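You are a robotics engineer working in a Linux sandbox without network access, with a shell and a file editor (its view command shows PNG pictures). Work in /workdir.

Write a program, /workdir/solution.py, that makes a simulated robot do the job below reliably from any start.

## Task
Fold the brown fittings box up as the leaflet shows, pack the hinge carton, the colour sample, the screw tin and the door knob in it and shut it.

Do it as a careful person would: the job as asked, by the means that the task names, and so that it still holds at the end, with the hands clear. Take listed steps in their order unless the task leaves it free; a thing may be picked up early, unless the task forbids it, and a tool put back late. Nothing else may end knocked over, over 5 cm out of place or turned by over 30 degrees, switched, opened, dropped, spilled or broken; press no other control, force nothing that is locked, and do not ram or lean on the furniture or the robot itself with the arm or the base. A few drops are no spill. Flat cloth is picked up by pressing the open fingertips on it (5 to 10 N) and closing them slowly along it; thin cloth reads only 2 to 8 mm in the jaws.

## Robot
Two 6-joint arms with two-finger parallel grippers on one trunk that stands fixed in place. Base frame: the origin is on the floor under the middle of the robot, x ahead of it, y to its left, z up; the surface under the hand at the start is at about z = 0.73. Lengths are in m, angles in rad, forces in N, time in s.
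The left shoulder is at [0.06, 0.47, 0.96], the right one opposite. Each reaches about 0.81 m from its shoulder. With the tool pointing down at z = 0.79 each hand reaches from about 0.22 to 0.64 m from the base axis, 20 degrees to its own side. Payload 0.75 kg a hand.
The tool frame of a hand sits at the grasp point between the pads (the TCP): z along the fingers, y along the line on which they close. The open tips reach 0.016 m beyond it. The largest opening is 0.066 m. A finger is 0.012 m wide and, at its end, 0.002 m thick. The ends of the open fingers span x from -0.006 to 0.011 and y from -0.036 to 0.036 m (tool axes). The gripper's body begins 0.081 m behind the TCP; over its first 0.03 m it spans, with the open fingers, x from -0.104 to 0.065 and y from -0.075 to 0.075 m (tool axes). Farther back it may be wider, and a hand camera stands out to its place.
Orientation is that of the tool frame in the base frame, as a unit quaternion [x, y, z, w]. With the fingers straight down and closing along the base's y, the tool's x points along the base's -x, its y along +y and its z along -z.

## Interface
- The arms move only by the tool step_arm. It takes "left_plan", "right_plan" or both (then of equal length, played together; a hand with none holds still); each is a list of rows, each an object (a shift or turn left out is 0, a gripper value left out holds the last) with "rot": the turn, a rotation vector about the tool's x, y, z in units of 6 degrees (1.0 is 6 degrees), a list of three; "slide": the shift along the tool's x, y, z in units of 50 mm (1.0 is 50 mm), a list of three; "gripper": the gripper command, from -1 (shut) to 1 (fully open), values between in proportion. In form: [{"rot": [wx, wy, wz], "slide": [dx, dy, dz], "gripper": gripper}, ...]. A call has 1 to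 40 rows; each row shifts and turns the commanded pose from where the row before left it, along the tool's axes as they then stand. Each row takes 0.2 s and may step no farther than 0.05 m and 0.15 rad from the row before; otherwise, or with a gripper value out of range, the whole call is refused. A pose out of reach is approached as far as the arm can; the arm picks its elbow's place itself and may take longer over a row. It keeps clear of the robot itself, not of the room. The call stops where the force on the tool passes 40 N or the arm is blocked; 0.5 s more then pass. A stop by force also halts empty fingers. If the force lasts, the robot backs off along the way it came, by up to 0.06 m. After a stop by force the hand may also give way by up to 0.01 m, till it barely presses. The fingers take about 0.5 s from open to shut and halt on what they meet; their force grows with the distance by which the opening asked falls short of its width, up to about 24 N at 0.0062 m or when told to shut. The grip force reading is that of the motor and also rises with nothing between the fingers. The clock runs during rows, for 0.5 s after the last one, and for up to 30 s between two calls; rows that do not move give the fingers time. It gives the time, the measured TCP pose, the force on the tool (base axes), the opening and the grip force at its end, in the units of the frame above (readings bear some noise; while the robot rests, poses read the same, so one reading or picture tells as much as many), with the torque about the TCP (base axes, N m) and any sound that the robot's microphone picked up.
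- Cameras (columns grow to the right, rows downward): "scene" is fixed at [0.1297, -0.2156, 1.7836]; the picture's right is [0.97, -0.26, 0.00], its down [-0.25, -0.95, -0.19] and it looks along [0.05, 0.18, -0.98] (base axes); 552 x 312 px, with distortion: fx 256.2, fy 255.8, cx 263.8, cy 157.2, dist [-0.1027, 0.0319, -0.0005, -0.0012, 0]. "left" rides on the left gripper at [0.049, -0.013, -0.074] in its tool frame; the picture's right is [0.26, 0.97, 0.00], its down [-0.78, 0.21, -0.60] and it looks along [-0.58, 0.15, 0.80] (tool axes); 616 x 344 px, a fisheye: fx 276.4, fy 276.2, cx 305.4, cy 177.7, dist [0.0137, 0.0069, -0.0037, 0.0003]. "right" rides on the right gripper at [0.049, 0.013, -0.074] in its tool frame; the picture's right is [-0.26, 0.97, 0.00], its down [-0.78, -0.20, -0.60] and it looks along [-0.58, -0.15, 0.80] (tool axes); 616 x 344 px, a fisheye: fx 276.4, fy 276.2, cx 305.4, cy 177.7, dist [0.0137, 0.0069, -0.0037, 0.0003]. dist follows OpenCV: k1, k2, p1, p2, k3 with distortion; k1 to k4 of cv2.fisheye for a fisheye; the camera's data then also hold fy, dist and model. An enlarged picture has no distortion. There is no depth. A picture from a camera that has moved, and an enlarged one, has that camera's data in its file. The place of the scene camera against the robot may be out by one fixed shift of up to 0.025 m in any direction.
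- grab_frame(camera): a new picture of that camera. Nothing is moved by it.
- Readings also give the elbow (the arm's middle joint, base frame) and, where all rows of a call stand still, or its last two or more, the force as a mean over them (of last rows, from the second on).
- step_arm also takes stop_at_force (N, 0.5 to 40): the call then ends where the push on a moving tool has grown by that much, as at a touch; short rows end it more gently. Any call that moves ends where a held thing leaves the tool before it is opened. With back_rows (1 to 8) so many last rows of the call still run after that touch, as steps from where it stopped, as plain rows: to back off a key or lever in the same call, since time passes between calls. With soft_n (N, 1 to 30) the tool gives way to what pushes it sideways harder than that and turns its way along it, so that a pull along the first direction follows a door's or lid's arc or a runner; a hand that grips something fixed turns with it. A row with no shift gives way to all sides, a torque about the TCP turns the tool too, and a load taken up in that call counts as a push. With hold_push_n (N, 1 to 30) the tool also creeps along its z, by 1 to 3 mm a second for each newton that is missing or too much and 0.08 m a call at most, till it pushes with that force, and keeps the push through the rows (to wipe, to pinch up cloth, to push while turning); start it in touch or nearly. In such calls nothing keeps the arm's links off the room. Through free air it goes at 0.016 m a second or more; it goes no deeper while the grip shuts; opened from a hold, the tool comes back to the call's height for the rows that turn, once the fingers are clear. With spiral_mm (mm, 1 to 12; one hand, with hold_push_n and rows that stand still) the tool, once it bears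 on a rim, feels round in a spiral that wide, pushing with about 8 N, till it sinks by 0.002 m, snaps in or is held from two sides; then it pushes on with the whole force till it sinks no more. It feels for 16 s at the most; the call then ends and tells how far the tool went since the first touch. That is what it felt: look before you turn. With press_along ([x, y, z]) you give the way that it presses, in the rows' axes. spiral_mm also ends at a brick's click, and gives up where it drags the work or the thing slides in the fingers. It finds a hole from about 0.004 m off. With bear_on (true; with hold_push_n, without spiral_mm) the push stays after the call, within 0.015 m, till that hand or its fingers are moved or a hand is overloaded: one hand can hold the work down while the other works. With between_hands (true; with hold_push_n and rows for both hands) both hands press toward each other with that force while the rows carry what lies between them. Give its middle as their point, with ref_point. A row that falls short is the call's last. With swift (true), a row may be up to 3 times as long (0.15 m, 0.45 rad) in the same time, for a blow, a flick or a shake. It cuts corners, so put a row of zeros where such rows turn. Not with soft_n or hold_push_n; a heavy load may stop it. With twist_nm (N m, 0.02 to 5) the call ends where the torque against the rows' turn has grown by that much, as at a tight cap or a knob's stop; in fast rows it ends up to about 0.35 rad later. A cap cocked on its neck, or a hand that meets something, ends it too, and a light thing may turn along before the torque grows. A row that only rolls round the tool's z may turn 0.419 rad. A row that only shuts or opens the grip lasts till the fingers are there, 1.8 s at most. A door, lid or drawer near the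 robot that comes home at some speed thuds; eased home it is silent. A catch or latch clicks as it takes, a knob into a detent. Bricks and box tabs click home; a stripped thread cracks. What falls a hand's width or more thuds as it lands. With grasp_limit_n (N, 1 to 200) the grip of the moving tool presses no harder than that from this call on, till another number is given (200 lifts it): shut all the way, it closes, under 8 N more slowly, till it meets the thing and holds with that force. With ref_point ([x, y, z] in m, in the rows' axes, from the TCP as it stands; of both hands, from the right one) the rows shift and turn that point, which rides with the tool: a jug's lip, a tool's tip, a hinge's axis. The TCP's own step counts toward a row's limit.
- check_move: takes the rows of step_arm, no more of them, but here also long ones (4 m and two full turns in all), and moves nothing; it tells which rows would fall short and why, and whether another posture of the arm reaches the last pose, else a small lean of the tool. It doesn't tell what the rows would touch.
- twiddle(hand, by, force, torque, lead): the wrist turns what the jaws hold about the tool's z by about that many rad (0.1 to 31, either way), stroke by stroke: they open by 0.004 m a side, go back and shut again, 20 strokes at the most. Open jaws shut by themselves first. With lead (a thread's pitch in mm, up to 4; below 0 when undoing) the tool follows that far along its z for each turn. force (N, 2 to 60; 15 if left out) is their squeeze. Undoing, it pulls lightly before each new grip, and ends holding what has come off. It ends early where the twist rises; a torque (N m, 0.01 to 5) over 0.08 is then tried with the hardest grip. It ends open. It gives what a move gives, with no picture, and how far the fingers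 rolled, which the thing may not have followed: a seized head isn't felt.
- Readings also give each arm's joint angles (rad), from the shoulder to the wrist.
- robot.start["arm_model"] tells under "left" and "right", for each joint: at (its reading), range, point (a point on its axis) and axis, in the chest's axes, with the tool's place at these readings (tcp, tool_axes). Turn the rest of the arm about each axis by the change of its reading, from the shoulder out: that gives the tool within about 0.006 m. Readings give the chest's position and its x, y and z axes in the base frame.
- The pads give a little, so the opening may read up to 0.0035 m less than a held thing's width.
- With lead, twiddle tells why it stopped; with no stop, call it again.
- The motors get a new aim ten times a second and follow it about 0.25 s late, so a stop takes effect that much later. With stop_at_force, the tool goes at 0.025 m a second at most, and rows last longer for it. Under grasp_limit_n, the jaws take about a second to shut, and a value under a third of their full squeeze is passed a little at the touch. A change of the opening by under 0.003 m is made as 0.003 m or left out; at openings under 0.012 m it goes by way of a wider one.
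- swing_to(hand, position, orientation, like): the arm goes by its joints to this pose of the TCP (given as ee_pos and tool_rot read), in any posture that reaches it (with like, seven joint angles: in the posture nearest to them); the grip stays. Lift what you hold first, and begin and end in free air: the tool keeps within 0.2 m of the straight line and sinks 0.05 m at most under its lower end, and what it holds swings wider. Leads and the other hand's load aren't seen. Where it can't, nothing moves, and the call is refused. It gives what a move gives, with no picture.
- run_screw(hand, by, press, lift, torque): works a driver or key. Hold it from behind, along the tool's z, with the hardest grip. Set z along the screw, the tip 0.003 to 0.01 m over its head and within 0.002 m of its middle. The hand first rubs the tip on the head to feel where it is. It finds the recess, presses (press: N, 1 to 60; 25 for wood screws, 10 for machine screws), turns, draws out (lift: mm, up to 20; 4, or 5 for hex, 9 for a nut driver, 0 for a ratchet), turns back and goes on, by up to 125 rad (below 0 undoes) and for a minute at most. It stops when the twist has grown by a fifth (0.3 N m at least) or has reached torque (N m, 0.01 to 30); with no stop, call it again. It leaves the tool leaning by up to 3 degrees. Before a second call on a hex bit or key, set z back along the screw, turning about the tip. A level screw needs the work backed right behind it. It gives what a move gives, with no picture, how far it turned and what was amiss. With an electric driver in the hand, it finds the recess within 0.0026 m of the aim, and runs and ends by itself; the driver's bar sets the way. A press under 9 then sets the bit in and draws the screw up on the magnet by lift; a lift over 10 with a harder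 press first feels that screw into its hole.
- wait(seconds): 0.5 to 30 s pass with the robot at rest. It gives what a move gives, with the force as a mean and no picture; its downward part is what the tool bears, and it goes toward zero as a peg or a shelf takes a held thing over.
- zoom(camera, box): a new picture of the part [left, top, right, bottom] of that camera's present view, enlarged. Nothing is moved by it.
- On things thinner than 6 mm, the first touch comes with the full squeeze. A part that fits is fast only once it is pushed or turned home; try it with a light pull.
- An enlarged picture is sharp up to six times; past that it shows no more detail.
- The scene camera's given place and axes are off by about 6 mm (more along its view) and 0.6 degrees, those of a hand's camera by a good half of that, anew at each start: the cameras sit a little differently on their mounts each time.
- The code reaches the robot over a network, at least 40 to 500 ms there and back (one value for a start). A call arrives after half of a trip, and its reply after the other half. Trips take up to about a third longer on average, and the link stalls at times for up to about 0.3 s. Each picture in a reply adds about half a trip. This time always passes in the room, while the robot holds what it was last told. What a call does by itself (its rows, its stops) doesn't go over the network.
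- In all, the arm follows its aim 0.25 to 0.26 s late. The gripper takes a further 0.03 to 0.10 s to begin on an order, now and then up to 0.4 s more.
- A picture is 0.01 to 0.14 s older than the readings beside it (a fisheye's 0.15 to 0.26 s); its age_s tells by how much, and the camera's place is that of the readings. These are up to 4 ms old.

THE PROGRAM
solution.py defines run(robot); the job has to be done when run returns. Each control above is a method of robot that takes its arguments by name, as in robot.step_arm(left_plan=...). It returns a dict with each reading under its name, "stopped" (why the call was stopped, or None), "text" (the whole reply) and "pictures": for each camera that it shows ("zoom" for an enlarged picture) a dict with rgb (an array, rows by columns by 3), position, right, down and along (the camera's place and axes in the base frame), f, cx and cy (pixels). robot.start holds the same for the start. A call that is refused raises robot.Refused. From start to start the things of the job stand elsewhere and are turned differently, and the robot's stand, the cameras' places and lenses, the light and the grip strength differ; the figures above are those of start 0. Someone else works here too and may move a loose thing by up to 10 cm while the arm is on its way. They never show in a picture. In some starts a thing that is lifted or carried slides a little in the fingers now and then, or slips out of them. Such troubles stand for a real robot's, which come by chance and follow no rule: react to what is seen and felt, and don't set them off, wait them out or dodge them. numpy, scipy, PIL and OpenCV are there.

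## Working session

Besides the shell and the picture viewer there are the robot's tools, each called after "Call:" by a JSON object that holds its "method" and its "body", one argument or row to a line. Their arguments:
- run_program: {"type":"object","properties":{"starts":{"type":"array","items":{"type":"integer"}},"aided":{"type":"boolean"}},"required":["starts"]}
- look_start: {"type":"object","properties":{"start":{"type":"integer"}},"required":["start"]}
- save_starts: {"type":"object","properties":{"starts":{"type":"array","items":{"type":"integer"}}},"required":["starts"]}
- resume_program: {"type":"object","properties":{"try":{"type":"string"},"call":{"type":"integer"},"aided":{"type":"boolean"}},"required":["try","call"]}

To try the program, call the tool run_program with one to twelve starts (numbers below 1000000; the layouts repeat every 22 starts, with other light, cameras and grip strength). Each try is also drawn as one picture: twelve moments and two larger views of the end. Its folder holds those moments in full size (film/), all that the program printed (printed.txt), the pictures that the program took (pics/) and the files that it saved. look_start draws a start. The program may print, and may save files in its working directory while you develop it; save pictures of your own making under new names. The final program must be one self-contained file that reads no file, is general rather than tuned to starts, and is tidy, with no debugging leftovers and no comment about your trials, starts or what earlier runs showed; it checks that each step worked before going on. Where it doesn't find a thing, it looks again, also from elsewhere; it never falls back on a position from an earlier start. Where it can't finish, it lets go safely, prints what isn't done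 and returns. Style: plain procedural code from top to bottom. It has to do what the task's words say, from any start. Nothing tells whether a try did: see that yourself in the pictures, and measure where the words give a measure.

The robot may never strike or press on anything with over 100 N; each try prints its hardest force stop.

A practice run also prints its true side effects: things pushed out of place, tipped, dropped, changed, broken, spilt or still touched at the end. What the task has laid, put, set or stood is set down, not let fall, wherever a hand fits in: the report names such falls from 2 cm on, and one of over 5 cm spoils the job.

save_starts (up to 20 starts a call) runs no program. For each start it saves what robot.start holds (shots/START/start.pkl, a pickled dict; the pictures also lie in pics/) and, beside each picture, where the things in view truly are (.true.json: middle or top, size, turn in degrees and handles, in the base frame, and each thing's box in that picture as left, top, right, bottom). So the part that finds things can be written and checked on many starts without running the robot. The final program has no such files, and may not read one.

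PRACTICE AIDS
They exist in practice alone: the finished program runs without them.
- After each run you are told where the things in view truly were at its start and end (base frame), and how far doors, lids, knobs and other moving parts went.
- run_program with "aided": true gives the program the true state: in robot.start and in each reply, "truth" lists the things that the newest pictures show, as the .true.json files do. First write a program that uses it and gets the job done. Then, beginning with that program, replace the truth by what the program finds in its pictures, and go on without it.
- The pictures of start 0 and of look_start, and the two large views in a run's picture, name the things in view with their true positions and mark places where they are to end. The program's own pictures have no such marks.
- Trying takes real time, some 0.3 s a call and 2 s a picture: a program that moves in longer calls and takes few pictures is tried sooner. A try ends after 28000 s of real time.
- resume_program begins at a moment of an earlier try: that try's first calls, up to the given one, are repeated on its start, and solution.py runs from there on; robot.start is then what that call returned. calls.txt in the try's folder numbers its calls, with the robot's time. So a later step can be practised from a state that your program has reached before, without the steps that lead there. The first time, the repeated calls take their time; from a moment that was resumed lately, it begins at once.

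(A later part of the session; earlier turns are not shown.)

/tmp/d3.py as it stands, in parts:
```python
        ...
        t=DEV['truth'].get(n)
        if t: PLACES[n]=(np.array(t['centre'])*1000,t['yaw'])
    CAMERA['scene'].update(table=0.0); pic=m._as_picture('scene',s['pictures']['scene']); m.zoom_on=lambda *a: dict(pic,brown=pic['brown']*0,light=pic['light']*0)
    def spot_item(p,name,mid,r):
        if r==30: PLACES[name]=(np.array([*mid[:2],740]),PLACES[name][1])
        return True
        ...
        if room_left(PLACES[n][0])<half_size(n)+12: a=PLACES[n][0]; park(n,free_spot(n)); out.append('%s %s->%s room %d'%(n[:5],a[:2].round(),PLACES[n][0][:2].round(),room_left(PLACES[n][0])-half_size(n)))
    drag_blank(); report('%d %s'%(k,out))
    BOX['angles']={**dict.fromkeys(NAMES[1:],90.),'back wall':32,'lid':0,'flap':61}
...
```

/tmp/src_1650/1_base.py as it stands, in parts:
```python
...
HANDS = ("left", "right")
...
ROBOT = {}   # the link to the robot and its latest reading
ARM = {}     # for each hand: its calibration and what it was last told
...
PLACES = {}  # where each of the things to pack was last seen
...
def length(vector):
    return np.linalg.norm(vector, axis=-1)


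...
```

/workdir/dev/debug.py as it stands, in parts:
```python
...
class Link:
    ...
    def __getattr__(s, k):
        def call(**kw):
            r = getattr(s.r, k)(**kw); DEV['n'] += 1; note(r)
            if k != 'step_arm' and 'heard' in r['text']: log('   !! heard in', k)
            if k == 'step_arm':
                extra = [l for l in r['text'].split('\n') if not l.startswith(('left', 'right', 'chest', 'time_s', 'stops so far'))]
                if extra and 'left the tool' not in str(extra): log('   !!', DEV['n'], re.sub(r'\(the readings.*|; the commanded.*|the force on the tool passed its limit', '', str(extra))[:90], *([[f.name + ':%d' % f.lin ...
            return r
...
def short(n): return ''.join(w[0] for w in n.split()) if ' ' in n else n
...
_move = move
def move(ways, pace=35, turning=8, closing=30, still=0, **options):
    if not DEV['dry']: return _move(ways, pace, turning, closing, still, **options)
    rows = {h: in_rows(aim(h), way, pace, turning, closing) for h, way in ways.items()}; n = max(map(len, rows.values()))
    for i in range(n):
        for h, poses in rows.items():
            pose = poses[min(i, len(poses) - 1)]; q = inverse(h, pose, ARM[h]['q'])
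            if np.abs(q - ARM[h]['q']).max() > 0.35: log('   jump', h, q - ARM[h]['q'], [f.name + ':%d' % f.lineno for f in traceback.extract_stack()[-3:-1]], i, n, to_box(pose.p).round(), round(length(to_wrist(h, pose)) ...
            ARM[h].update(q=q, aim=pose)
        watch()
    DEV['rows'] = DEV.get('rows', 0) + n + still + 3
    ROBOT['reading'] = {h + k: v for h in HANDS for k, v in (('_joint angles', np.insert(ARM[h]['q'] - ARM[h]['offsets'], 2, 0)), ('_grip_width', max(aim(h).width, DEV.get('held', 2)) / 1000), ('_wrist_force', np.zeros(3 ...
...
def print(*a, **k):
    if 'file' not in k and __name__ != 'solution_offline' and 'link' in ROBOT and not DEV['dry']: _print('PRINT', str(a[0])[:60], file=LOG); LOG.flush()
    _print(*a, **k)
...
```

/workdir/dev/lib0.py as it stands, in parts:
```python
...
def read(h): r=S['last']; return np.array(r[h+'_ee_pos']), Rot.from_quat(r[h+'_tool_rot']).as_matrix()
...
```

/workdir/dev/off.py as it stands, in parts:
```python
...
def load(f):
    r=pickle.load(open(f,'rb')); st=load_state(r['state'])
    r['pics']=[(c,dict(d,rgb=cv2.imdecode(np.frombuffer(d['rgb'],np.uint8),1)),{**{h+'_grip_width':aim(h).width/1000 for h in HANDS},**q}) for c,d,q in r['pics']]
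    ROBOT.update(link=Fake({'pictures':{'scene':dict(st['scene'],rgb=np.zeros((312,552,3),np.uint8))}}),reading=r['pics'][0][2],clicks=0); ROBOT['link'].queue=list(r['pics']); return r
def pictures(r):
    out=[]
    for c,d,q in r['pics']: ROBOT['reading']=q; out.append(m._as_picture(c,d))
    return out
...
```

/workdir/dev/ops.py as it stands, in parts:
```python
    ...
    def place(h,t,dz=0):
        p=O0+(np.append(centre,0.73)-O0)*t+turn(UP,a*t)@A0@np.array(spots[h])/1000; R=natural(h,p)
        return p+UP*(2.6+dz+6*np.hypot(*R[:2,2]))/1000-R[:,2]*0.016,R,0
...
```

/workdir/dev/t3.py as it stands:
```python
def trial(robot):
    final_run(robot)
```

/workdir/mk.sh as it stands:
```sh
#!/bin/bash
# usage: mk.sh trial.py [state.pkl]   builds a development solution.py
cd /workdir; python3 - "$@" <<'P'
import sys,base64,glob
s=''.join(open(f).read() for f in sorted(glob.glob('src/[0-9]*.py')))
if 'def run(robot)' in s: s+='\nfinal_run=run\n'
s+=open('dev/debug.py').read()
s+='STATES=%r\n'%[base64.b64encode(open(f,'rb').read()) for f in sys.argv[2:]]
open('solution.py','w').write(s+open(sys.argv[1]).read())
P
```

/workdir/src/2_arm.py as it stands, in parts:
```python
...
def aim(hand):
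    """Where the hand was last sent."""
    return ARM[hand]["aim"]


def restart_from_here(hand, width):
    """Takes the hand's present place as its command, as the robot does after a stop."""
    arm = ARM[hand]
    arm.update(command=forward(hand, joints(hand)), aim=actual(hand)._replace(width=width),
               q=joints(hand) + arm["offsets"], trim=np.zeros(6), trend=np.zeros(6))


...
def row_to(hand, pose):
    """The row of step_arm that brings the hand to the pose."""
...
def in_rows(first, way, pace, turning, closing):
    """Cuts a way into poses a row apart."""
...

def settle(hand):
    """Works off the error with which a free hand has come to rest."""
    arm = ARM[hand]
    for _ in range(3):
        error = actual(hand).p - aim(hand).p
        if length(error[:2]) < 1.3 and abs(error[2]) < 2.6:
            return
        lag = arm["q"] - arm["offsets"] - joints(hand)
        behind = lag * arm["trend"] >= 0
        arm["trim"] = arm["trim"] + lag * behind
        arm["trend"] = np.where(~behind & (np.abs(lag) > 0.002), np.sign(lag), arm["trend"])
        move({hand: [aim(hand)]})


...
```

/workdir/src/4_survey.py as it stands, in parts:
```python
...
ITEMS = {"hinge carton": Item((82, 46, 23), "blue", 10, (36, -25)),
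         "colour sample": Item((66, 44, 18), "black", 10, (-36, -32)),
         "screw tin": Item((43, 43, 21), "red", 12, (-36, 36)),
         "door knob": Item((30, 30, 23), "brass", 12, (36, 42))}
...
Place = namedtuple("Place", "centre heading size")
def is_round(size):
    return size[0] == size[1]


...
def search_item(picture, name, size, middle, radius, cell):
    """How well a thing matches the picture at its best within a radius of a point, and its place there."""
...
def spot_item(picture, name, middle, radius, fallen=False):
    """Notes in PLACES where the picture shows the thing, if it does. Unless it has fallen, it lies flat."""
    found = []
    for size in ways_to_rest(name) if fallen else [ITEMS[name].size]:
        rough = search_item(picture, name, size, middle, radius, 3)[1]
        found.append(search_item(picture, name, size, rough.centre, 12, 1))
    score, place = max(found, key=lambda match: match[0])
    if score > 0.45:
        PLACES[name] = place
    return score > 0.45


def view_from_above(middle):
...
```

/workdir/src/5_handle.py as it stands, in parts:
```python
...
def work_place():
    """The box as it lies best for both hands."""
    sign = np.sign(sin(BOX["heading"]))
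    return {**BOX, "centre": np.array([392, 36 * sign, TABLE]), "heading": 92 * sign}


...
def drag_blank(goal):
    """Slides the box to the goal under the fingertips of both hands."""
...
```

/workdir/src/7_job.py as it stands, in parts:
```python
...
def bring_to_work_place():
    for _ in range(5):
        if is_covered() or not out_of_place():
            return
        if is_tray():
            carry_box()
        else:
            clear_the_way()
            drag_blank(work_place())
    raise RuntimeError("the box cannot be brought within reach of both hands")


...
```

```bash
cd /workdir; grep -l "out of reach" runs/*/calls.txt runs/*/printed.txt 2>/dev/null | head; head -5 runs/082_start131/calls.txt | cut -c1-200; ls runs | tail -30; ls runs/*/rec_*_item.pkl | wc -l; df -h /workdir | tail -1
python3 - <<'E'
import re
p='/workdir/src/2_arm.py'; s=open(p).read()
old=s[s.index('def move(ways'):s.index('def settle(hand)')]
new='''def plans_for(rows, first, last):
    return {f"{hand}_plan": [row_to(hand, poses[min(i, len(poses) - 1)]) for i in range(first, last)]
            for hand, poses in rows.items()}


def move(ways, pace=35, turning=8, closing=30, still=0, carrying=False, **options):
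    """Takes each hand through its poses, by at most so many millimetres and degrees a row.

    It goes on when card that is being folded leaves the fingers, but not when a carried thing does.
    """
    rows = {hand: in_rows(aim(hand), way, pace, turning, closing) for hand, way in ways.items()}
    count, done = max(map(len, rows.values())) + still, 0
    while done < count:
        before = {hand: dict(ARM[hand]) for hand in HANDS}
        try:
            reply = call("step_arm", **plans_for(rows, done, min(count, done + 40)), **options)
        except (RuntimeError, ROBOT["link"].Refused) as refusal:
            ARM.update(before)
            raise RuntimeError(refusal) from None
        if reply["stopped"]:
            for hand in HANDS:
                rows.setdefault(hand, [aim(hand)])
                restart_from_here(hand, aim(hand).width)
            row = re.search(r"row (\\d+)", reply["stopped"])
            if carrying or "left the tool" not in reply["stopped"] or not row:
                raise RuntimeError(f"a move was stopped: {reply['stopped']}")
            done += int(row.group(1)) - 1
        elif short := re.findall(r"(left|right) hand out of reach.*?row (\\d+)", reply["text"]):
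            ARM.update(before)
            plans_for(rows, done, done + int(short[0][1]))  # a row that falls short is the last to be played
            for hand, _ in short:
                restart_from_here(hand, aim(hand).width)
            raise RuntimeError("an arm fell short of where it had to go")
        else:
            done += 40


'''
open(p,'w').write(s.replace(old,new))
p='/workdir/dev/debug.py'; s=open(p).read()
s=s.replace("if not l.startswith(('left', 'right', 'chest', 'time_s', 'stops so far'))]","if 'out of reach' in l or not l.startswith(('left', 'right', 'chest', 'time_s', 'stops so far'))]").replace("if r['stopped'] else []))","if r['stopped'] or 'out of reach' in r['text'] else []))")
open(p,'w').write(s)
E
```

```text
1 5.5 s step_arm
2 5.7 s zoom
3 7.5 s zoom
4 11.7 s step_arm
5 12.0 s grab_frame
078_start107
078_start110
078_start113
078_start114
078_start28
078_start61
079_start107
080_start110
081_start110
082_start120
082_start121
082_start122
082_start123
082_start124
082_start125
082_start126
082_start127
082_start128
082_start129
082_start130
082_start131
083_start121
083_start128
083_start129
083_start130
084_start125
084_start127
084_start129
085_start127
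086_start127
498
/dev/vda        252G  6.0G   76G   8% /
```

```bash
cd /workdir; ./mk.sh dev/t3.py; cat > /tmp/q3.py <<'E'
import sys,random; sys.path.insert(0,'/workdir/dev'); from off import *
fs=sorted(glob.glob('/workdir/runs/*/rec_*_item.pkl')); random.seed(1); random.shuffle(fs)
res={n:[] for n in ITEMS}
for f in fs[:220]:
    try: r=load(f); pic=pictures(r)[-1]
    except Exception as e: continue
    for n in ('door knob','screw tin'):
        t=r['things'].get(n)
        if not t: continue
        mid=np.array(r['middle']); size=ITEMS[n].size
        rough=search_item(pic,n,size,mid,150,3)[1]; s,p=search_item(pic,n,size,rough.centre,12,1)
        d=length(p.centre[:2]-np.array(t['centre'][:2])*1000)
        res[n].append((s,d,pic['camera'],f[14:]))
for n in ('door knob','screw tin'):
    a=res[n]; print(n,len(a))
    print(' true',np.percentile([x[0] for x in a if x[1]<25],[0,5,25,50]).round(2).tolist())
    for x in sorted([x for x in a if x[1]>=25],reverse=True)[:8]: print('  %.2f %.0f %s %s'%x)
E
python3 /tmp/q3.py
```

```text
door knob 220
 true [0.01, 0.41, 0.49, 0.56]
  0.61 46 left 084_start127/rec_040_item.pkl
  0.59 46 left 084_start127/rec_039_item.pkl
  0.15 30 left 065_start12/rec_025_item.pkl
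  0.10 32 left 062_start12/rec_020_item.pkl
  0.08 347 left 065_start1/rec_088_item.pkl
  0.02 326 left 067_start23/rec_023_item.pkl
  0.01 320 left 067_start23/rec_078_item.pkl
  0.00 321 left 064_start1/rec_023_item.pkl
screw tin 220
 true [0.09, 0.51, 0.64, 0.81]
  0.06 42 left 083_start130/rec_030_item.pkl
  0.06 37 left 065_start12/rec_023_item.pkl
  0.04 728 right 084_start129/rec_022_item.pkl
  0.01 283 left 064_start1/rec_026_item.pkl
  0.00 201 left 067_start23/rec_026_item.pkl
  0.00 1007 right 078_start61/rec_072_item.pkl
  0.00 203 left 078_start114/rec_086_item.pkl
  0.00 621 right 084_start127/rec_024_item.pkl
```

```bash
cd /workdir; python3 - <<'E'
p='/workdir/src/4_survey.py'; s=open(p).read()
s=s.replace('''    score, place = max(found, key=lambda match: match[0])
    if score > 0.45:
        PLACES[name] = place
    return score > 0.45
''','''    score, place = max(found, key=lambda match: match[0])
    seen = score > (0.2 if is_round(place.size) else 0.45)
    if seen:
        PLACES[name] = place
    return seen
''')
open(p,'w').write(s)
p='/workdir/dev/d3.py'; s=open(p).read()
s=s.replace("PLACES[n]=(np.array(t['centre'])*1000,t['yaw'])","PLACES[n]=Place(np.array(t['centre'])*1000,t['yaw'],ITEMS[n].size)")
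s=s.replace("def spot_item(p,name,mid,r):","def spot_item(p,name,mid,r,fallen=False):").replace("PLACES[name]=(np.array([*mid[:2],740]),PLACES[name][1])","PLACES[name]=PLACES[name]._replace(centre=np.array([*mid[:2],740]))").replace("drag_blank()","drag_blank(work_place())")
open(p,'w').write(s)
p='/workdir/dev/dry.py'; s=open(p).read()
s=s.replace("PLACES[n]=(np.array(t['centre'])*1000,t['yaw'])","PLACES[n]=Place(np.array(t['centre'])*1000,t['yaw'],ITEMS[n].size)")
open(p,'w').write(s)
E
./mk.sh dev/t3.py; time python3 dev/d3.py | cut -c1-220 | tail -50; python3 dev/dry.py "[(0,0,0,0),(1,0,0,0)]" | cut -c1-200
```

```text
== 0 ['hinge [ 381. -343.]->[ 380. -385.] room 27', 'screw [542. 311.]->[555. 315.] room 25', 'door  [316. 372.]->[565. 235.] room 25'] {} rows 492
==    pack 4 {'rlim1': 12} rows 558
== 1 ['colou [ 445. -437.]->[ 445. -455.] room 25', 'screw [317. 332.]->[515. 330.] room 25', 'door  [521. 244.]->[565. 255.] room 24'] {} rows 496
==    pack 4 {} rows 633
== 2 ['colou [ 334. -338.]->[ 335. -375.] room 25'] {} rows 214
==    pack 4 {'rlim1': 12} rows 577
== 3 ['hinge [ 510. -357.]->[ 520. -370.] room 27', 'screw [437. 325.]->[560. 295.] room 26'] {'llim1': 16} rows 350
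==    pack 4 {'rlim1': 12} rows 557
== 4 ['hinge [ 487. -324.]->[ 490. -375.] room 25', 'door  [439. 391.]->[545. 340.] room 27'] {} rows 339
==    pack 4 {'rlim1': 12} rows 607
== 5 ['door  [354. 304.]->[550. 305.] room 25'] {'llim1': 12} rows 221
==    pack 4 {'rlim1': 12} rows 574
== 6 ['hinge [ 512. -386.]->[ 565. -390.] room 25', 'colou [ 380. -342.]->[ 580. -285.] room 26'] {'rlim1': 12} rows 381
==    pack 4 {'llim1': 12} rows 575
== 7 ['screw [315. 197.]->[570. 240.] room 25', 'door  [364. 266.]->[550. 320.] room 27'] {'llim1': 12} rows 367
==    pack 4 {'rlim1': 12} rows 576
== 8 ['screw [381. 349.]->[550. 345.] room 27', 'door  [278. 182.]->[560. 255.] room 25'] {'llim1': 11} rows 379
==    pack 4 {'rlim1': 12} rows 596
== 9 [] {} rows 94
==    pack 4 {'llim1': 12, 'rlim1': 12} rows 618
== 10 ['screw [398. 269.]->[560. 290.] room 25', 'door  [318. 394.]->[535. 390.] room 27'] {} rows 369
==    pack 4 {'rlim1': 9} rows 745
== 11 ['door  [301. 352.]->[540. 350.] room 25'] {} rows 223
==    pack 4 {'llim1': 8, 'rlim1': 12} rows 735
== 12 ['screw [410. 239.]->[590. 320.] room 61'] {'llim1': 9} rows 237
==    pack 4 {'rlim1': 12} rows 593
== 13 ['colou [ 284. -324.]->[ 285. -355.] room 27', 'screw [318. 322.]->[560. 290.] room 25'] {} rows 349
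==    pack 4 {'llim1': 12} rows 624
== 14 ['hinge [ 400. -347.]->[ 520. -460.] room 28'] {'rlim1': 16} rows 217
==    pack 4 {'llim1': 12} rows 620
== 15 ['hinge [ 493. -290.]->[ 580. -315.] room 24', 'colou [ 373. -345.]->[ 550. -415.] room 25'] {'rlim1': 12} rows 377
==    pack 4 {} rows 644
== 16 ['hinge [ 316. -281.]->[ 475. -380.] room 27', 'screw [326. 383.]->[545. 380.] room 29', 'door  [423. 372.]->[550. 300.] room 24'] {} rows 502
==    pack 4 {'rlim1': 12} rows 571
== 17 ['hinge [ 543. -343.]->[ 575. -345.] room 26', 'colou [ 399. -352.]->[ 585. -240.] room 22'] {'rlim1': 12} rows 404
==    pack 4 {'llim1': 12, 'rlim1': 15} rows 593
== 18 ['door  [352. 238.]->[555. 280.] room 25'] {} rows 211
==    pack 4 {'llim1': 18, 'rlim1': 12} rows 777
== 19 ['screw [292. 348.]->[535. 270.] room -1'] {} rows 223
==    pack 4 {'llim1': 12, 'rlim1': 12} rows 594
== 20 ['colou [ 290. -229.]->[ 290. -360.] room 27', 'screw [319. 297.]->[555. 315.] room 25', 'door  [407. 303.]->[565. 235.] room 25'] {'llim1': 18} rows 513
==    pack 4 {'rlim1': 12} rows 585
== 21 ['hinge [ 299. -424.]->[ 300. -460.] room 28', 'screw [382. 292.]->[520. 315.] room 25', 'door  [240.   9.]->[240. 275.] room 27'] {} rows 517
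==    pack 4 {'rlim1': 13} rows 586

#### 0 0 0 0
== fold_side(-1,) {'hands': 16, 'rlim1': 9} rows 239
== fold_ear(1, -1) {'rlim1': 17} rows 123
== fold_wing(1,) {'rlim5': 13} rows 279
#### 1 0 0 0
== fold_side(-1,) {'hands': 16, 'llim1': 9} rows 240
== fold_ear(1, -1) {'llim1': 17} rows 123
== fold_wing(1,) {'llim5': 13} rows 279

real	0m20.714s
user	0m20.711s
sys	0m0.032s
```

Call:
{"method": "run_program", "body": {
  "starts": [121,126,129,131,132,133,134,135,136,137,138,139],
  "aided": true
}}

```text
start 121: the program ran to its end; ended at 1098 s after 554 calls; force stops 0; side effects: none; picture: runs/087_start121/film.png
truly, at the start (base frame, m): brown fittings box middle [0.319, -0.029, 0.731], turned 179.0 degrees; hinge carton middle [0.384, -0.436, 0.741], turned -152.0 degrees; brown fittings box inside top [0.319, -0.031, 0.733], turned 179.0 degrees; colour sample middle [0.27, -0.468, 0.739], turned 53.0 degrees; screw tin middle [0.638, 0.087, 0.74], turned -122.0 degrees; door knob middle [0.301, 0.352, 0.741], turned -16.0 degrees; brown fittings box lid middle [0.316, -0.249, 0.731], turned to 0.0 degrees (shut 90.0, open 0.0); brown fittings box left lid wing middle [0.423, -0.253, 0.731], turned to 0.0 degrees (shut 90.0, open 0.0); brown fittings box back wall middle [0.317, -0.142, 0.731], turned to -0.0 degrees (shut 90.0, open 0.0); brown fittings box left back ear middle [0.434, -0.142, 0.731], turned to 0.0 degrees (shut 90.0, open 0.0); brown fittings box lid flap middle [0.315, -0.351, 0.731], turned to 0.0 degrees (shut 90.0, open 0.0); brown fittings box right lid wing middle [0.209, -0.251, 0.731], turned to 0.0 degrees (shut 90.0, open 0.0); brown fittings box right back ear middle [0.2, -0.14, 0.731], turned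 to 0.0 degrees (shut 90.0, open 0.0); brown fittings box front wall middle [0.32, 0.083, 0.731], turned to -0.0 degrees (shut 90.0, open 0.0); brown fittings box wall top middle [0.32, 0.112, 0.731], turned to -0.0 degrees (shut 90.0, open 0.0); brown fittings box left side middle [0.436, -0.031, 0.731], turned to 0.0 degrees (shut 90.0, open 0.0)
truly, at the end (base frame, m): brown fittings box wall top middle [0.398, 0.138, 0.783], turned to 85.8 degrees (shut 90.0, open 0.0); brown fittings box back wall middle [0.403, -0.033, 0.757], turned to 88.0 degrees (shut 90.0, open 0.0); brown fittings box front wall middle [0.398, 0.141, 0.757], turned to 89.5 degrees (shut 90.0, open 0.0); brown fittings box right back ear middle [0.34, -0.031, 0.757], turned to 89.5 degrees (shut 90.0, open 0.0); brown fittings box inner wall middle [0.398, 0.134, 0.758], turned to 93.4 degrees (shut 90.0, open 0.0); brown fittings box lid flap middle [0.398, 0.13, 0.756], turned to 85.9 degrees (shut 90.0, open 0.0); brown fittings box lid middle [0.4, 0.048, 0.78], turned to 93.9 degrees (shut 90.0, open 0.0); brown fittings box right lid wing middle [0.315, 0.048, 0.76], turned to 93.4 degrees (shut 90.0, open 0.0); brown fittings box right side middle [0.309, 0.052, 0.757], turned to 89.6 degrees (shut 90.0, open 0.0); brown fittings box left lid wing middle [0.486, 0.053, 0.76], turned to 95.0 degrees (shut 90.0, open 0.0); brown fittings box left side middle [0.491, 0.057, 0.757], turned to 91.2 degrees (shut 90.0, open 0.0); leaflet middle [0.697, -0.199, 0.863], turned -81.0 degrees
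truly, parts that move: brown fittings box lid turns from 90 (shut) to 0 (open) degrees: 0 at the start, -9.7 to 93.9 on the way, 93.9 at the end; brown fittings box left lid wing turns from 90 (shut) to 0 (open) degrees: 0 at the start, -0.2 to 162.5 on the way, 95 at the end; brown fittings box back wall turns from 90 (shut) to 0 (open) degrees: -0 at the start, -0.7 to 90.5 on the way, 88 at the end; brown fittings box left back ear turns from 90 (shut) to 0 (open) degrees: 0 at the start, -70.8 to 151.7 on the way, 89.5 at the end; brown fittings box lid flap turns from 90 (shut) to 0 (open) degrees: 0 at the start, -20 to 114.3 on the way, 85.9 at the end; brown fittings box right lid wing turns from 90 (shut) to 0 (open) degrees: 0 at the start, 0 to 159.7 on the way, 93.4 at the end; brown fittings box right back ear turns from 90 (shut) to 0 (open) degrees: 0 at the start, -34.5 to 150.3 on the way, 89.5 at the end; brown fittings box front wall turns from 90 (shut) to 0 (open) degrees: -0 at the start, -0 to 90.5 on the way, 89.5 at the end

start 126: the program ran to its end; ended at 1419 s after 597 calls; force stops 0; side effects: none; picture: runs/087_start126/film.png
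truly, at the start (base frame, m): brown fittings box middle [0.444, 0.048, 0.731], turned 179.0 degrees; hinge carton middle [0.316, -0.281, 0.741], turned -166.0 degrees; brown fittings box inside top [0.444, 0.046, 0.733], turned 179.0 degrees; colour sample middle [0.359, -0.386, 0.739], turned 152.0 degrees; screw tin middle [0.326, 0.383, 0.74], turned -176.0 degrees; door knob middle [0.423, 0.372, 0.741], turned -70.0 degrees; brown fittings box right front ear middle [0.328, 0.161, 0.731], turned to -0.0 degrees (shut 90.0, open 0.0); brown fittings box right back ear middle [0.326, -0.063, 0.731], turned to 0.0 degrees (shut 90.0, open 0.0); brown fittings box wall top middle [0.445, 0.189, 0.731], turned to -0.0 degrees (shut 90.0, open 0.0); brown fittings box front wall middle [0.445, 0.16, 0.731], turned to -0.0 degrees (shut 90.0, open 0.0); brown fittings box inner wall middle [0.445, 0.217, 0.731], turned to -0.0 degrees (shut 90.0, open 0.0); brown fittings box right lid wing middle [0.335, -0.174, 0.731], turned to 0.0 degrees (shut 90.0, open 0.0); brown fittings box back wall middle [0.443, -0.065, 0.731], turned to -0.0 degrees (shut 90.0, open 0.0); brown fittings box lid middle [0.442, -0.172, 0.731], turned to 0.0 degrees (shut 90.0, open 0.0); brown fittings box right side middle [0.327, 0.049, 0.731], turned to 0.0 degrees (shut 90.0, open 0.0); brown fittings box left front ear middle [0.562, 0.159, 0.731], turned to -0.0 degrees (shut 90.0, open 0.0)
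truly, at the end (base frame, m): brown fittings box wall top middle [0.387, 0.135, 0.783], turned to 81.5 degrees (shut 90.0, open 0.0); brown fittings box front wall middle [0.386, 0.138, 0.757], turned to 89.5 degrees (shut 90.0, open 0.0); brown fittings box inner wall middle [0.387, 0.131, 0.758], turned to 97.6 degrees (shut 90.0, open 0.0); brown fittings box back wall middle [0.389, -0.036, 0.757], turned to 87.6 degrees (shut 90.0, open 0.0); brown fittings box lid middle [0.388, 0.044, 0.78], turned to 93.8 degrees (shut 90.0, open 0.0); brown fittings box right side middle [0.296, 0.05, 0.757], turned to 90.0 degrees (shut 90.0, open 0.0); brown fittings box right lid wing middle [0.302, 0.046, 0.76], turned to 94.7 degrees (shut 90.0, open 0.0); brown fittings box left side middle [0.479, 0.053, 0.757], turned to 90.9 degrees (shut 90.0, open 0.0); leaflet middle [0.745, -0.117, 0.863], turned -105.0 degrees; concealed hinge middle [0.375, -0.615, 0.752], turned -90.0 degrees
truly, parts that move: brown fittings box right front ear turns from 90 (shut) to 0 (open) degrees: -0 at the start, -43.5 to 149.6 on the way, 89.6 at the end; brown fittings box right back ear turns from 90 (shut) to 0 (open) degrees: 0 at the start, -43.5 to 149.9 on the way, 89.5 at the end; brown fittings box wall top turns from 90 (shut) to 0 (open) degrees: -0 at the start, -0 to 97.9 on the way, 81.5 at the end; brown fittings box front wall turns from 90 (shut) to 0 (open) degrees: -0 at the start, -0 to 90.5 on the way, 89.5 at the end; brown fittings box inner wall turns from 90 (shut) to 0 (open) degrees: -0 at the start, -0 to 109.7 on the way, 97.6 at the end; brown fittings box right lid wing turns from 90 (shut) to 0 (open) degrees: 0 at the start, 0 to 159.9 on the way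, 94.7 at the end; brown fittings box back wall turns from 90 (shut) to 0 (open) degrees: -0 at the start, -0.6 to 90.5 on the way, 87.6 at the end; brown fittings box lid turns from 90 (shut) to 0 (open) degrees: 0 at the start, -13.4 to 93.8 on the way, 93.8 at the end
the box is not to be seen; looking again

start 129: the program ran to its end; ended at 1001 s after 488 calls; force stops 0; side effects: none; picture: runs/087_start129/film.png
truly, at the start (base frame, m): brown fittings box middle [0.435, 0.098, 0.731], turned -175.0 degrees; hinge carton middle [0.612, -0.325, 0.741], turned 136.0 degrees; brown fittings box inside top [0.436, 0.097, 0.733], turned -175.0 degrees; colour sample middle [0.377, -0.427, 0.739], turned -26.0 degrees; screw tin middle [0.292, 0.348, 0.74], turned -79.0 degrees; door knob middle [0.602, 0.325, 0.741], turned 171.0 degrees; brown fittings box right lid wing middle [0.35, -0.133, 0.731], turned to 0.0 degrees (shut 90.0, open 0.0); brown fittings box lid middle [0.456, -0.12, 0.731], turned to 0.0 degrees (shut 90.0, open 0.0); brown fittings box lid flap middle [0.466, -0.222, 0.731], turned to 0.0 degrees (shut 90.0, open 0.0); brown fittings box right back ear middle [0.329, -0.024, 0.731], turned to 0.0 degrees (shut 90.0, open 0.0); brown fittings box back wall middle [0.446, -0.014, 0.731], turned to -0.0 degrees (shut 90.0, open 0.0); brown fittings box left lid wing middle [0.563, -0.113, 0.731], turned to 0.0 degrees (shut 90.0, open 0.0); brown fittings box right front ear middle [0.308, 0.199, 0.731], turned to -0.0 degrees (shut 90.0, open 0.0); brown fittings box right side middle [0.319, 0.087, 0.731], turned to 0.0 degrees (shut 90.0, open 0.0); brown fittings box left back ear middle [0.562, -0.002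, 0.731], turned to 0.0 degrees (shut 90.0, open 0.0); brown fittings box front wall middle [0.425, 0.21, 0.731], turned to -0.0 degrees (shut 90.0, open 0.0)
truly, at the end (base frame, m): brown fittings box wall top middle [0.393, 0.137, 0.783], turned to 85.7 degrees (shut 90.0, open 0.0); brown fittings box front wall middle [0.393, 0.14, 0.757], turned to 89.5 degrees (shut 90.0, open 0.0); brown fittings box back wall middle [0.394, -0.035, 0.757], turned to 87.7 degrees (shut 90.0, open 0.0); brown fittings box inner wall middle [0.393, 0.133, 0.758], turned to 93.5 degrees (shut 90.0, open 0.0); brown fittings box right back ear middle [0.331, -0.031, 0.757], turned to 89.5 degrees (shut 90.0, open 0.0); brown fittings box lid flap middle [0.393, 0.128, 0.755], turned to 85.2 degrees (shut 90.0, open 0.0); brown fittings box lid middle [0.394, 0.046, 0.779], turned to 94.6 degrees (shut 90.0, open 0.0); brown fittings box right lid wing middle [0.307, 0.048, 0.759], turned to 90.9 degrees (shut 90.0, open 0.0); brown fittings box right side middle [0.302, 0.052, 0.757], turned to 89.9 degrees (shut 90.0, open 0.0); brown fittings box left lid wing middle [0.478, 0.049, 0.759], turned to 98.6 degrees (shut 90.0, open 0.0); brown fittings box left side middle [0.484, 0.054, 0.757], turned to 91.4 degrees (shut 90.0, open 0.0); concealed hinge middle [0.375, -0.565, 0.752], turned -90.0 degrees; hinge holder middle [0.433, -0.565, 0.742], turned -90.0 degrees; concealed hinge middle [0.495, -0.565, 0.752], turned -90.0 degrees; leaflet middle [0.75, 0.038, 0.863], turned -83.0 degrees
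truly, parts that move: brown fittings box right lid wing turns from 90 (shut) to 0 (open) degrees: 0 at the start, 0 to 160.2 on the way, 90.9 at the end; brown fittings box lid turns from 90 (shut) to 0 (open) degrees: 0 at the start, -9.7 to 94.6 on the way, 94.6 at the end; brown fittings box lid flap turns from 90 (shut) to 0 (open) degrees: 0 at the start, -18.9 to 109.4 on the way, 85.2 at the end; brown fittings box right back ear turns from 90 (shut) to 0 (open) degrees: 0 at the start, -45.6 to 149.3 on the way, 89.5 at the end; brown fittings box back wall turns from 90 (shut) to 0 (open) degrees: -0 at the start, -0.7 to 90.5 on the way, 87.7 at the end; brown fittings box left lid wing turns from 90 (shut) to 0 (open) degrees: 0 at the start, -0.2 to 167.2 on the way, 98.6 at the end; brown fittings box right front ear turns from 90 (shut) to 0 (open) degrees: -0 at the start, -45.7 to 149.6 on the way, 89.6 at the end; brown fittings box right side turns from 90 (shut) to 0 (open) degrees: 0 at the start, 0 to 150.9 on the way, 89.9 at the end

start 131: the program ran to its end; ended at 1251 s after 573 calls; force stops 1, the hardest at 45 N; side effects: none; picture: runs/087_start131/film.png
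truly, at the start (base frame, m): brown fittings box middle [0.427, -0.13, 0.731], turned 11.0 degrees; hinge carton middle [0.299, -0.424, 0.741], turned 60.0 degrees; brown fittings box inside top [0.427, -0.128, 0.733], turned 11.0 degrees; colour sample middle [0.492, -0.596, 0.739], turned 87.0 degrees; screw tin middle [0.382, 0.292, 0.74], turned -176.0 degrees; door knob middle [0.24, 0.009, 0.741], turned 127.0 degrees; brown fittings box left back ear middle [0.291, -0.042, 0.731], turned to 0.0 degrees (shut 90.0, open 0.0); brown fittings box left lid wing middle [0.28, 0.068, 0.731], turned to 0.0 degrees (shut 90.0, open 0.0); brown fittings box back wall middle [0.405, -0.019, 0.731], turned to -0.0 degrees (shut 90.0, open 0.0); brown fittings box left side middle [0.312, -0.152, 0.731], turned to 0.0 degrees (shut 90.0, open 0.0); brown fittings box lid middle [0.385, 0.086, 0.731], turned to 0.0 degrees (shut 90.0, open 0.0); brown fittings box lid flap middle [0.365, 0.186, 0.731], turned to 0.0 degrees (shut 90.0, open 0.0); brown fittings box right back ear middle [0.52, 0.002, 0.731], turned to 0.0 degrees (shut 90.0, open 0.0); brown fittings box right lid wing middle [0.489, 0.109, 0.731], turned to 0.0 degrees (shut 90.0, open 0.0); brown fittings box left front ear middle [0.334, -0.262, 0.731], turned to -0.0 degrees (shut 90.0, open 0.0); brown fittings box inner wall middle [0.459, -0.296, 0.731], turned to -0.0 degrees (shut 90.0, open 0.0)
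truly, at the end (base frame, m): brown fittings box middle [0.397, -0.049, 0.731], turned -2.0 degrees; brown fittings box inside top [0.397, -0.047, 0.733], turned -2.0 degrees; brown fittings box wall top middle [0.394, -0.132, 0.783], turned to 86.0 degrees (shut 90.0, open 0.0); brown fittings box back wall middle [0.399, 0.039, 0.757], turned to 87.7 degrees (shut 90.0, open 0.0); brown fittings box front wall middle [0.394, -0.135, 0.757], turned to 89.5 degrees (shut 90.0, open 0.0); brown fittings box left back ear middle [0.336, 0.037, 0.757], turned to 89.5 degrees (shut 90.0, open 0.0); brown fittings box inner wall middle [0.394, -0.128, 0.758], turned to 93.2 degrees (shut 90.0, open 0.0); brown fittings box lid flap middle [0.394, -0.124, 0.755], turned to 85.2 degrees (shut 90.0, open 0.0); brown fittings box lid middle [0.397, -0.042, 0.779], turned to 94.6 degrees (shut 90.0, open 0.0); brown fittings box left lid wing middle [0.312, -0.042, 0.759], turned to 96.0 degrees (shut 90.0, open 0.0); brown fittings box left side middle [0.305, -0.046, 0.757], turned to 90.0 degrees (shut 90.0, open 0.0); brown fittings box right lid wing middle [0.481, -0.047, 0.759], turned to 98.0 degrees (shut 90.0, open 0.0); brown fittings box right side middle [0.488, -0.052, 0.757], turned to 89.9 degrees (shut 90.0, open 0.0); leaflet middle [0.71, -0.174, 0.863], turned -103.0 degrees; concealed hinge middle [0.325, -0.715, 0.752], turned -90.0 degrees
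truly, parts that move: brown fittings box left back ear turns from 90 (shut) to 0 (open) degrees: 0 at the start, -53.1 to 150.7 on the way, 89.5 at the end; brown fittings box left lid wing turns from 90 (shut) to 0 (open) degrees: 0 at the start, -0.7 to 163.7 on the way, 96 at the end; brown fittings box back wall turns from 90 (shut) to 0 (open) degrees: -0 at the start, -1 to 90.5 on the way, 87.7 at the end; brown fittings box left side turns from 90 (shut) to 0 (open) degrees: 0 at the start, 0 to 153 on the way, 90 at the end; brown fittings box lid turns from 90 (shut) to 0 (open) degrees: 0 at the start, -11.5 to 94.6 on the way, 94.6 at the end; brown fittings box lid flap turns from 90 (shut) to 0 (open) degrees: 0 at the start, -19 to 111.2 on the way, 85.2 at the end; brown fittings box right back ear turns from 90 (shut) to 0 (open) degrees: 0 at the start, -50.6 to 149.4 on the way, 89.5 at the end; brown fittings box right lid wing turns from 90 (shut) to 0 (open) degrees: 0 at the start, 0 to 166.1 on the way, 98 at the end
a move was stopped: stopped in row 6 (right hand): the force on the tool passed its limit at 45 N (the readings are from after the stop); the commanded pose is now the measured one; looking again

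start 132: the program ran to its end; ended at 1081 s after 523 calls; force stops 0; side effects: none; picture: runs/087_start132/film.png
truly, at the start (base frame, m): brown fittings box middle [0.362, 0.109, 0.731], turned 170.0 degrees; hinge carton middle [0.382, -0.343, 0.741], turned -161.0 degrees; brown fittings box inside top [0.362, 0.107, 0.733], turned 170.0 degrees; colour sample middle [0.26, -0.364, 0.739], turned -144.0 degrees; screw tin middle [0.542, 0.311, 0.74], turned -99.0 degrees; door knob middle [0.316, 0.372, 0.741], turned 147.0 degrees; brown fittings box lid middle [0.326, -0.107, 0.731], turned to 0.0 degrees (shut 90.0, open 0.0); brown fittings box right lid wing middle [0.22, -0.093, 0.731], turned to 0.0 degrees (shut 90.0, open 0.0); brown fittings box back wall middle [0.344, -0.002, 0.731], turned to -0.0 degrees (shut 90.0, open 0.0); brown fittings box right back ear middle [0.228, 0.018, 0.731], turned to 0.0 degrees (shut 90.0, open 0.0); brown fittings box lid flap middle [0.309, -0.208, 0.731], turned to 0.0 degrees (shut 90.0, open 0.0); brown fittings box left lid wing middle [0.431, -0.128, 0.731], turned to 0.0 degrees (shut 90.0, open 0.0); brown fittings box front wall middle [0.381, 0.22, 0.731], turned to -0.0 degrees (shut 90.0, open 0.0); brown fittings box wall top middle [0.386, 0.248, 0.731], turned to -0.0 degrees (shut 90.0, open 0.0); brown fittings box left back ear middle [0.459, -0.021, 0.731], turned to 0.0 degrees (shut 90.0, open 0.0); brown fittings box inner wall middle [0.391, 0.276, 0.731], turned to -0.0 degrees (shut 90.0, open 0.0)
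truly, at the end (base frame, m): brown fittings box wall top middle [0.383, 0.139, 0.783], turned to 85.9 degrees (shut 90.0, open 0.0); brown fittings box front wall middle [0.383, 0.142, 0.757], turned to 89.5 degrees (shut 90.0, open 0.0); brown fittings box back wall middle [0.39, -0.032, 0.757], turned to 87.6 degrees (shut 90.0, open 0.0); brown fittings box inner wall middle [0.383, 0.135, 0.758], turned to 93.3 degrees (shut 90.0, open 0.0); brown fittings box right back ear middle [0.327, -0.031, 0.757], turned to 89.5 degrees (shut 90.0, open 0.0); brown fittings box lid flap middle [0.383, 0.13, 0.758], turned to 86.1 degrees (shut 90.0, open 0.0); brown fittings box lid middle [0.387, 0.048, 0.781], turned to 93.7 degrees (shut 90.0, open 0.0); brown fittings box right lid wing middle [0.301, 0.047, 0.761], turned to 94.2 degrees (shut 90.0, open 0.0); brown fittings box right side middle [0.295, 0.051, 0.757], turned to 90.0 degrees (shut 90.0, open 0.0); brown fittings box left lid wing middle [0.471, 0.055, 0.761], turned to 97.0 degrees (shut 90.0, open 0.0); brown fittings box left side middle [0.477, 0.059, 0.757], turned to 90.6 degrees (shut 90.0, open 0.0); leaflet middle [0.677, -0.016, 0.863], turned -85.0 degrees; concealed hinge middle [0.396, -0.565, 0.752], turned -90.0 degrees; hinge holder middle [0.333, -0.565, 0.742], turned -90.0 degrees; concealed hinge middle [0.276, -0.565, 0.752], turned -90.0 degrees
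truly, parts that move: brown fittings box lid turns from 90 (shut) to 0 (open) degrees: 0 at the start, -7.6 to 93.7 on the way, 93.7 at the end; brown fittings box right lid wing turns from 90 (shut) to 0 (open) degrees: 0 at the start, 0 to 162.4 on the way, 94.2 at the end; brown fittings box back wall turns from 90 (shut) to 0 (open) degrees: -0 at the start, -0.5 to 90.5 on the way, 87.6 at the end; brown fittings box right back ear turns from 90 (shut) to 0 (open) degrees: 0 at the start, -51.3 to 150.3 on the way, 89.5 at the end; brown fittings box lid flap turns from 90 (shut) to 0 (open) degrees: 0 at the start, -17.7 to 114.7 on the way, 86.1 at the end; brown fittings box left lid wing turns from 90 (shut) to 0 (open) degrees: 0 at the start, 0 to 168.1 on the way, 97 at the end; brown fittings box front wall turns from 90 (shut) to 0 (open) degrees: -0 at the start, -0 to 90.5 on the way, 89.5 at the end; brown fittings box wall top turns from 90 (shut) to 0 (open) degrees: -0 at the start, -0 to 97.3 on the way, 85.9 at the end

start 133: the program ran to its end; ended at 1114 s after 552 calls; force stops 0; side effects: none; picture: runs/087_start133/film.png
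truly, at the start (base frame, m): brown fittings box middle [0.42, -0.142, 0.731], turned -6.0 degrees; hinge carton middle [0.345, -0.581, 0.741], turned 133.0 degrees; brown fittings box inside top [0.42, -0.14, 0.733], turned -6.0 degrees; colour sample middle [0.445, -0.437, 0.739], turned -20.0 degrees; screw tin middle [0.317, 0.332, 0.74], turned -97.0 degrees; door knob middle [0.521, 0.244, 0.741], turned -120.0 degrees; brown fittings box left back ear middle [0.315, -0.019, 0.731], turned to 0.0 degrees (shut 90.0, open 0.0); brown fittings box inner wall middle [0.403, -0.311, 0.731], turned to -0.0 degrees (shut 90.0, open 0.0); brown fittings box left lid wing middle [0.336, 0.09, 0.731], turned to 0.0 degrees (shut 90.0, open 0.0); brown fittings box wall top middle [0.406, -0.283, 0.731], turned to -0.0 degrees (shut 90.0, open 0.0); brown fittings box front wall middle [0.409, -0.254, 0.731], turned to -0.0 degrees (shut 90.0, open 0.0); brown fittings box left side middle [0.303, -0.13, 0.731], turned to 0.0 degrees (shut 90.0, open 0.0); brown fittings box right front ear middle [0.525, -0.266, 0.731], turned to -0.0 degrees (shut 90.0, open 0.0); brown fittings box back wall middle [0.431, -0.03, 0.731], turned to -0.0 degrees (shut 90.0, open 0.0); brown fittings box lid middle [0.442, 0.076, 0.731], turned to 0.0 degrees (shut 90.0, open 0.0); brown fittings box left front ear middle [0.292, -0.242, 0.731], turned to -0.0 degrees (shut 90.0, open 0.0)
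truly, at the end (base frame, m): brown fittings box middle [0.397, -0.05, 0.731], turned -2.0 degrees; brown fittings box wall top middle [0.394, -0.134, 0.783], turned to 86.2 degrees (shut 90.0, open 0.0); brown fittings box front wall middle [0.394, -0.137, 0.757], turned to 89.4 degrees (shut 90.0, open 0.0); brown fittings box back wall middle [0.4, 0.038, 0.757], turned to 87.7 degrees (shut 90.0, open 0.0); brown fittings box inner wall middle [0.394, -0.13, 0.758], turned to 93.0 degrees (shut 90.0, open 0.0); brown fittings box lid middle [0.397, -0.043, 0.78], turned to 94.2 degrees (shut 90.0, open 0.0); brown fittings box left lid wing middle [0.313, -0.042, 0.76], turned to 97.4 degrees (shut 90.0, open 0.0); brown fittings box left side middle [0.306, -0.047, 0.757], turned to 90.2 degrees (shut 90.0, open 0.0); brown fittings box right side middle [0.489, -0.054, 0.757], turned to 89.6 degrees (shut 90.0, open 0.0); leaflet middle [0.713, -0.088, 0.863], turned -99.0 degrees; concealed hinge middle [0.325, -0.715, 0.752], turned -90.0 degrees
truly, parts that move: brown fittings box left back ear turns from 90 (shut) to 0 (open) degrees: 0 at the start, -47.5 to 150 on the way, 89.5 at the end; brown fittings box inner wall turns from 90 (shut) to 0 (open) degrees: -0 at the start, -0 to 110.2 on the way, 93 at the end; brown fittings box left lid wing turns from 90 (shut) to 0 (open) degrees: 0 at the start, -0.3 to 163.3 on the way, 97.4 at the end; brown fittings box wall top turns from 90 (shut) to 0 (open) degrees: -0 at the start, -0 to 97.8 on the way, 86.2 at the end; brown fittings box front wall turns from 90 (shut) to 0 (open) degrees: -0 at the start, -0 to 90.5 on the way, 89.4 at the end; brown fittings box left side turns from 90 (shut)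 to 0 (open) degrees: 0 at the start, 0 to 151.5 on the way, 90.2 at the end; brown fittings box right front ear turns from 90 (shut) to 0 (open) degrees: -0 at the start, -41.8 to 149.7 on the way, 89.6 at the end; brown fittings box back wall turns from 90 (shut) to 0 (open) degrees: -0 at the start, -1 to 90.5 on the way, 87.7 at the end

start 134: the program ran to its end; ended at 1202 s after 503 calls; force stops 0; side effects: none; picture: runs/087_start134/film.png
truly, at the start (base frame, m): brown fittings box middle [0.396, 0.153, 0.731], turned 159.0 degrees; hinge carton middle [0.458, -0.387, 0.741], turned 179.0 degrees; brown fittings box inside top [0.396, 0.151, 0.733], turned 159.0 degrees; colour sample middle [0.334, -0.338, 0.739], turned 41.0 degrees; screw tin middle [0.65, 0.398, 0.74], turned -29.0 degrees; door knob middle [0.387, 0.433, 0.741], turned -147.0 degrees; brown fittings box lid middle [0.318, -0.052, 0.731], turned to 0.0 degrees (shut 90.0, open 0.0); brown fittings box left lid wing middle [0.416, -0.093, 0.731], turned to 0.0 degrees (shut 90.0, open 0.0); brown fittings box lid flap middle [0.281, -0.147, 0.731], turned to 0.0 degrees (shut 90.0, open 0.0); brown fittings box back wall middle [0.356, 0.048, 0.731], turned to -0.0 degrees (shut 90.0, open 0.0); brown fittings box right front ear middle [0.328, 0.3, 0.731], turned to -0.0 degrees (shut 90.0, open 0.0); brown fittings box left back ear middle [0.466, 0.007, 0.731], turned to 0.0 degrees (shut 90.0, open 0.0); brown fittings box right lid wing middle [0.217, -0.017, 0.731], turned to 0.0 degrees (shut 90.0, open 0.0); brown fittings box front wall middle [0.437, 0.258, 0.731], turned to -0.0 degrees (shut 90.0, open 0.0); brown fittings box wall top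 middle [0.447, 0.285, 0.731], turned to -0.0 degrees (shut 90.0, open 0.0); brown fittings box inner wall middle [0.457, 0.311, 0.731], turned to -0.0 degrees (shut 90.0, open 0.0)
truly, at the end (base frame, m): brown fittings box middle [0.386, 0.05, 0.731], turned -179.0 degrees; brown fittings box wall top middle [0.384, 0.133, 0.783], turned to 85.5 degrees (shut 90.0, open 0.0); brown fittings box front wall middle [0.384, 0.137, 0.757], turned to 89.5 degrees (shut 90.0, open 0.0); brown fittings box back wall middle [0.388, -0.038, 0.757], turned to 87.7 degrees (shut 90.0, open 0.0); brown fittings box inner wall middle [0.384, 0.129, 0.758], turned to 93.7 degrees (shut 90.0, open 0.0); brown fittings box left back ear middle [0.451, -0.032, 0.757], turned to 89.5 degrees (shut 90.0, open 0.0); brown fittings box lid middle [0.386, 0.043, 0.779], turned to 94.6 degrees (shut 90.0, open 0.0); brown fittings box right side middle [0.295, 0.047, 0.757], turned to 89.9 degrees (shut 90.0, open 0.0); brown fittings box right lid wing middle [0.302, 0.043, 0.759], turned to 97.7 degrees (shut 90.0, open 0.0); brown fittings box left lid wing middle [0.472, 0.047, 0.759], turned to 94.6 degrees (shut 90.0, open 0.0); brown fittings box left side middle [0.478, 0.052, 0.757], turned to 89.8 degrees (shut 90.0, open 0.0); concealed hinge middle [0.325, -0.515, 0.752], turned -90.0 degrees; concealed hinge middle [0.445, -0.515, 0.752], turned -90.0 degrees; hinge holder middle [0.383, -0.515, 0.742], turned -90.0 degrees; leaflet middle [0.697, 0.124, 0.863], turned -99.0 degrees
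truly, parts that move: brown fittings box lid turns from 90 (shut) to 0 (open) degrees: 0 at the start, -10.8 to 94.6 on the way, 94.6 at the end; brown fittings box left lid wing turns from 90 (shut) to 0 (open) degrees: 0 at the start, 0 to 159 on the way, 94.6 at the end; brown fittings box lid flap turns from 90 (shut) to 0 (open) degrees: 0 at the start, -24.1 to 108.6 on the way, 85.2 at the end; brown fittings box back wall turns from 90 (shut) to 0 (open) degrees: -0 at the start, -0.6 to 90.5 on the way, 87.7 at the end; brown fittings box right front ear turns from 90 (shut) to 0 (open) degrees: -0 at the start, -54.2 to 149.3 on the way, 89.6 at the end; brown fittings box left back ear turns from 90 (shut) to 0 (open) degrees: 0 at the start, -29 to 151.4 on the way, 89.5 at the end; brown fittings box right lid wing turns from 90 (shut) to 0 (open) degrees: 0 at the start, -0.2 to 164.4 on the way, 97.7 at the end; brown fittings box front wall turns from 90 (shut) to 0 (open) degrees: -0 at the start, -0 to 90.5 on the way, 89.5 at the end

start 135: the program ran to its end; ended at 1066 s after 501 calls; force stops 0; side effects: none; picture: runs/087_start135/film.png
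truly, at the start (base frame, m): brown fittings box middle [0.47, 0.04, 0.731], turned 168.0 degrees; hinge carton middle [0.51, -0.357, 0.741], turned 154.0 degrees; brown fittings box inside top [0.469, 0.038, 0.733], turned 168.0 degrees; colour sample middle [0.391, -0.453, 0.739], turned -120.0 degrees; screw tin middle [0.437, 0.325, 0.74], turned -175.0 degrees; door knob middle [0.539, 0.379, 0.741], turned -131.0 degrees; brown fittings box right front ear middle [0.38, 0.175, 0.731], turned to -0.0 degrees (shut 90.0, open 0.0); brown fittings box inner wall middle [0.506, 0.205, 0.731], turned to -0.0 degrees (shut 90.0, open 0.0); brown fittings box wall top middle [0.5, 0.177, 0.731], turned to -0.0 degrees (shut 90.0, open 0.0); brown fittings box front wall middle [0.494, 0.149, 0.731], turned to -0.0 degrees (shut 90.0, open 0.0); brown fittings box right lid wing middle [0.318, -0.155, 0.731], turned to 0.0 degrees (shut 90.0, open 0.0); brown fittings box right side middle [0.355, 0.065, 0.731], turned to 0.0 degrees (shut 90.0, open 0.0); brown fittings box lid middle [0.423, -0.175, 0.731], turned to 0.0 degrees (shut 90.0, open 0.0); brown fittings box right back ear middle [0.331, -0.045, 0.731], turned to 0.0 degrees (shut 90.0, open 0.0); brown fittings box left front ear middle [0.608, 0.124, 0.731], turned to -0.0 degrees (shut 90.0, open 0.0); brown fittings box lid flap middle [0.401, -0.275, 0.731], turned to 0.0 degrees (shut 90.0, open 0.0)
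truly, at the end (base frame, m): brown fittings box middle [0.406, 0.047, 0.731], turned 179.0 degrees; brown fittings box inside top [0.406, 0.046, 0.733], turned 179.0 degrees; brown fittings box wall top middle [0.407, 0.131, 0.783], turned to 87.1 degrees (shut 90.0, open 0.0); brown fittings box front wall middle [0.407, 0.134, 0.757], turned to 89.4 degrees (shut 90.0, open 0.0); brown fittings box back wall middle [0.404, -0.04, 0.757], turned to 87.7 degrees (shut 90.0, open 0.0); brown fittings box inner wall middle [0.407, 0.127, 0.758], turned to 92.1 degrees (shut 90.0, open 0.0); brown fittings box lid flap middle [0.407, 0.122, 0.755], turned to 85.1 degrees (shut 90.0, open 0.0); brown fittings box lid middle [0.406, 0.04, 0.779], turned to 94.6 degrees (shut 90.0, open 0.0); brown fittings box right side middle [0.314, 0.049, 0.757], turned to 90.0 degrees (shut 90.0, open 0.0); brown fittings box right lid wing middle [0.321, 0.044, 0.759], turned to 97.5 degrees (shut 90.0, open 0.0); brown fittings box left lid wing middle [0.49, 0.042, 0.759], turned to 98.7 degrees (shut 90.0, open 0.0); brown fittings box left side middle [0.497, 0.046, 0.757], turned to 90.0 degrees (shut 90.0, open 0.0); concealed hinge middle [0.425, -0.615, 0.752], turned -90.0 degrees; leaflet middle [0.822, -0.137, 0.863], turned -104.0 degrees
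truly, parts that move: brown fittings box right front ear turns from 90 (shut) to 0 (open) degrees: -0 at the start, -64 to 150 on the way, 89.6 at the end; brown fittings box inner wall turns from 90 (shut) to 0 (open) degrees: -0 at the start, -0 to 108.4 on the way, 92.1 at the end; brown fittings box wall top turns from 90 (shut) to 0 (open) degrees: -0 at the start, -0 to 97.9 on the way, 87.1 at the end; brown fittings box front wall turns from 90 (shut) to 0 (open) degrees: -0 at the start, -0 to 90.5 on the way, 89.4 at the end; brown fittings box right lid wing turns from 90 (shut) to 0 (open) degrees: 0 at the start, -0.2 to 164.4 on the way, 97.5 at the end; brown fittings box right side turns from 90 (shut) to 0 (open) degrees: 0 at the start, -0.3 to 156.5 on the way, 90 at the end; brown fittings box lid turns from 90 (shut) to 0 (open) degrees: 0 at the start, -10.8 to 94.6 on the way, 94.6 at the end; brown fittings box right back ear turns from 90 (shut) to 0 (open) degrees: 0 at the start, -63.9 to 150.3 on the way, 89.5 at the end

start 136: the program ran to its end; ended at 1198 s after 516 calls; force stops 0; side effects: none; picture: runs/087_start136/film.png
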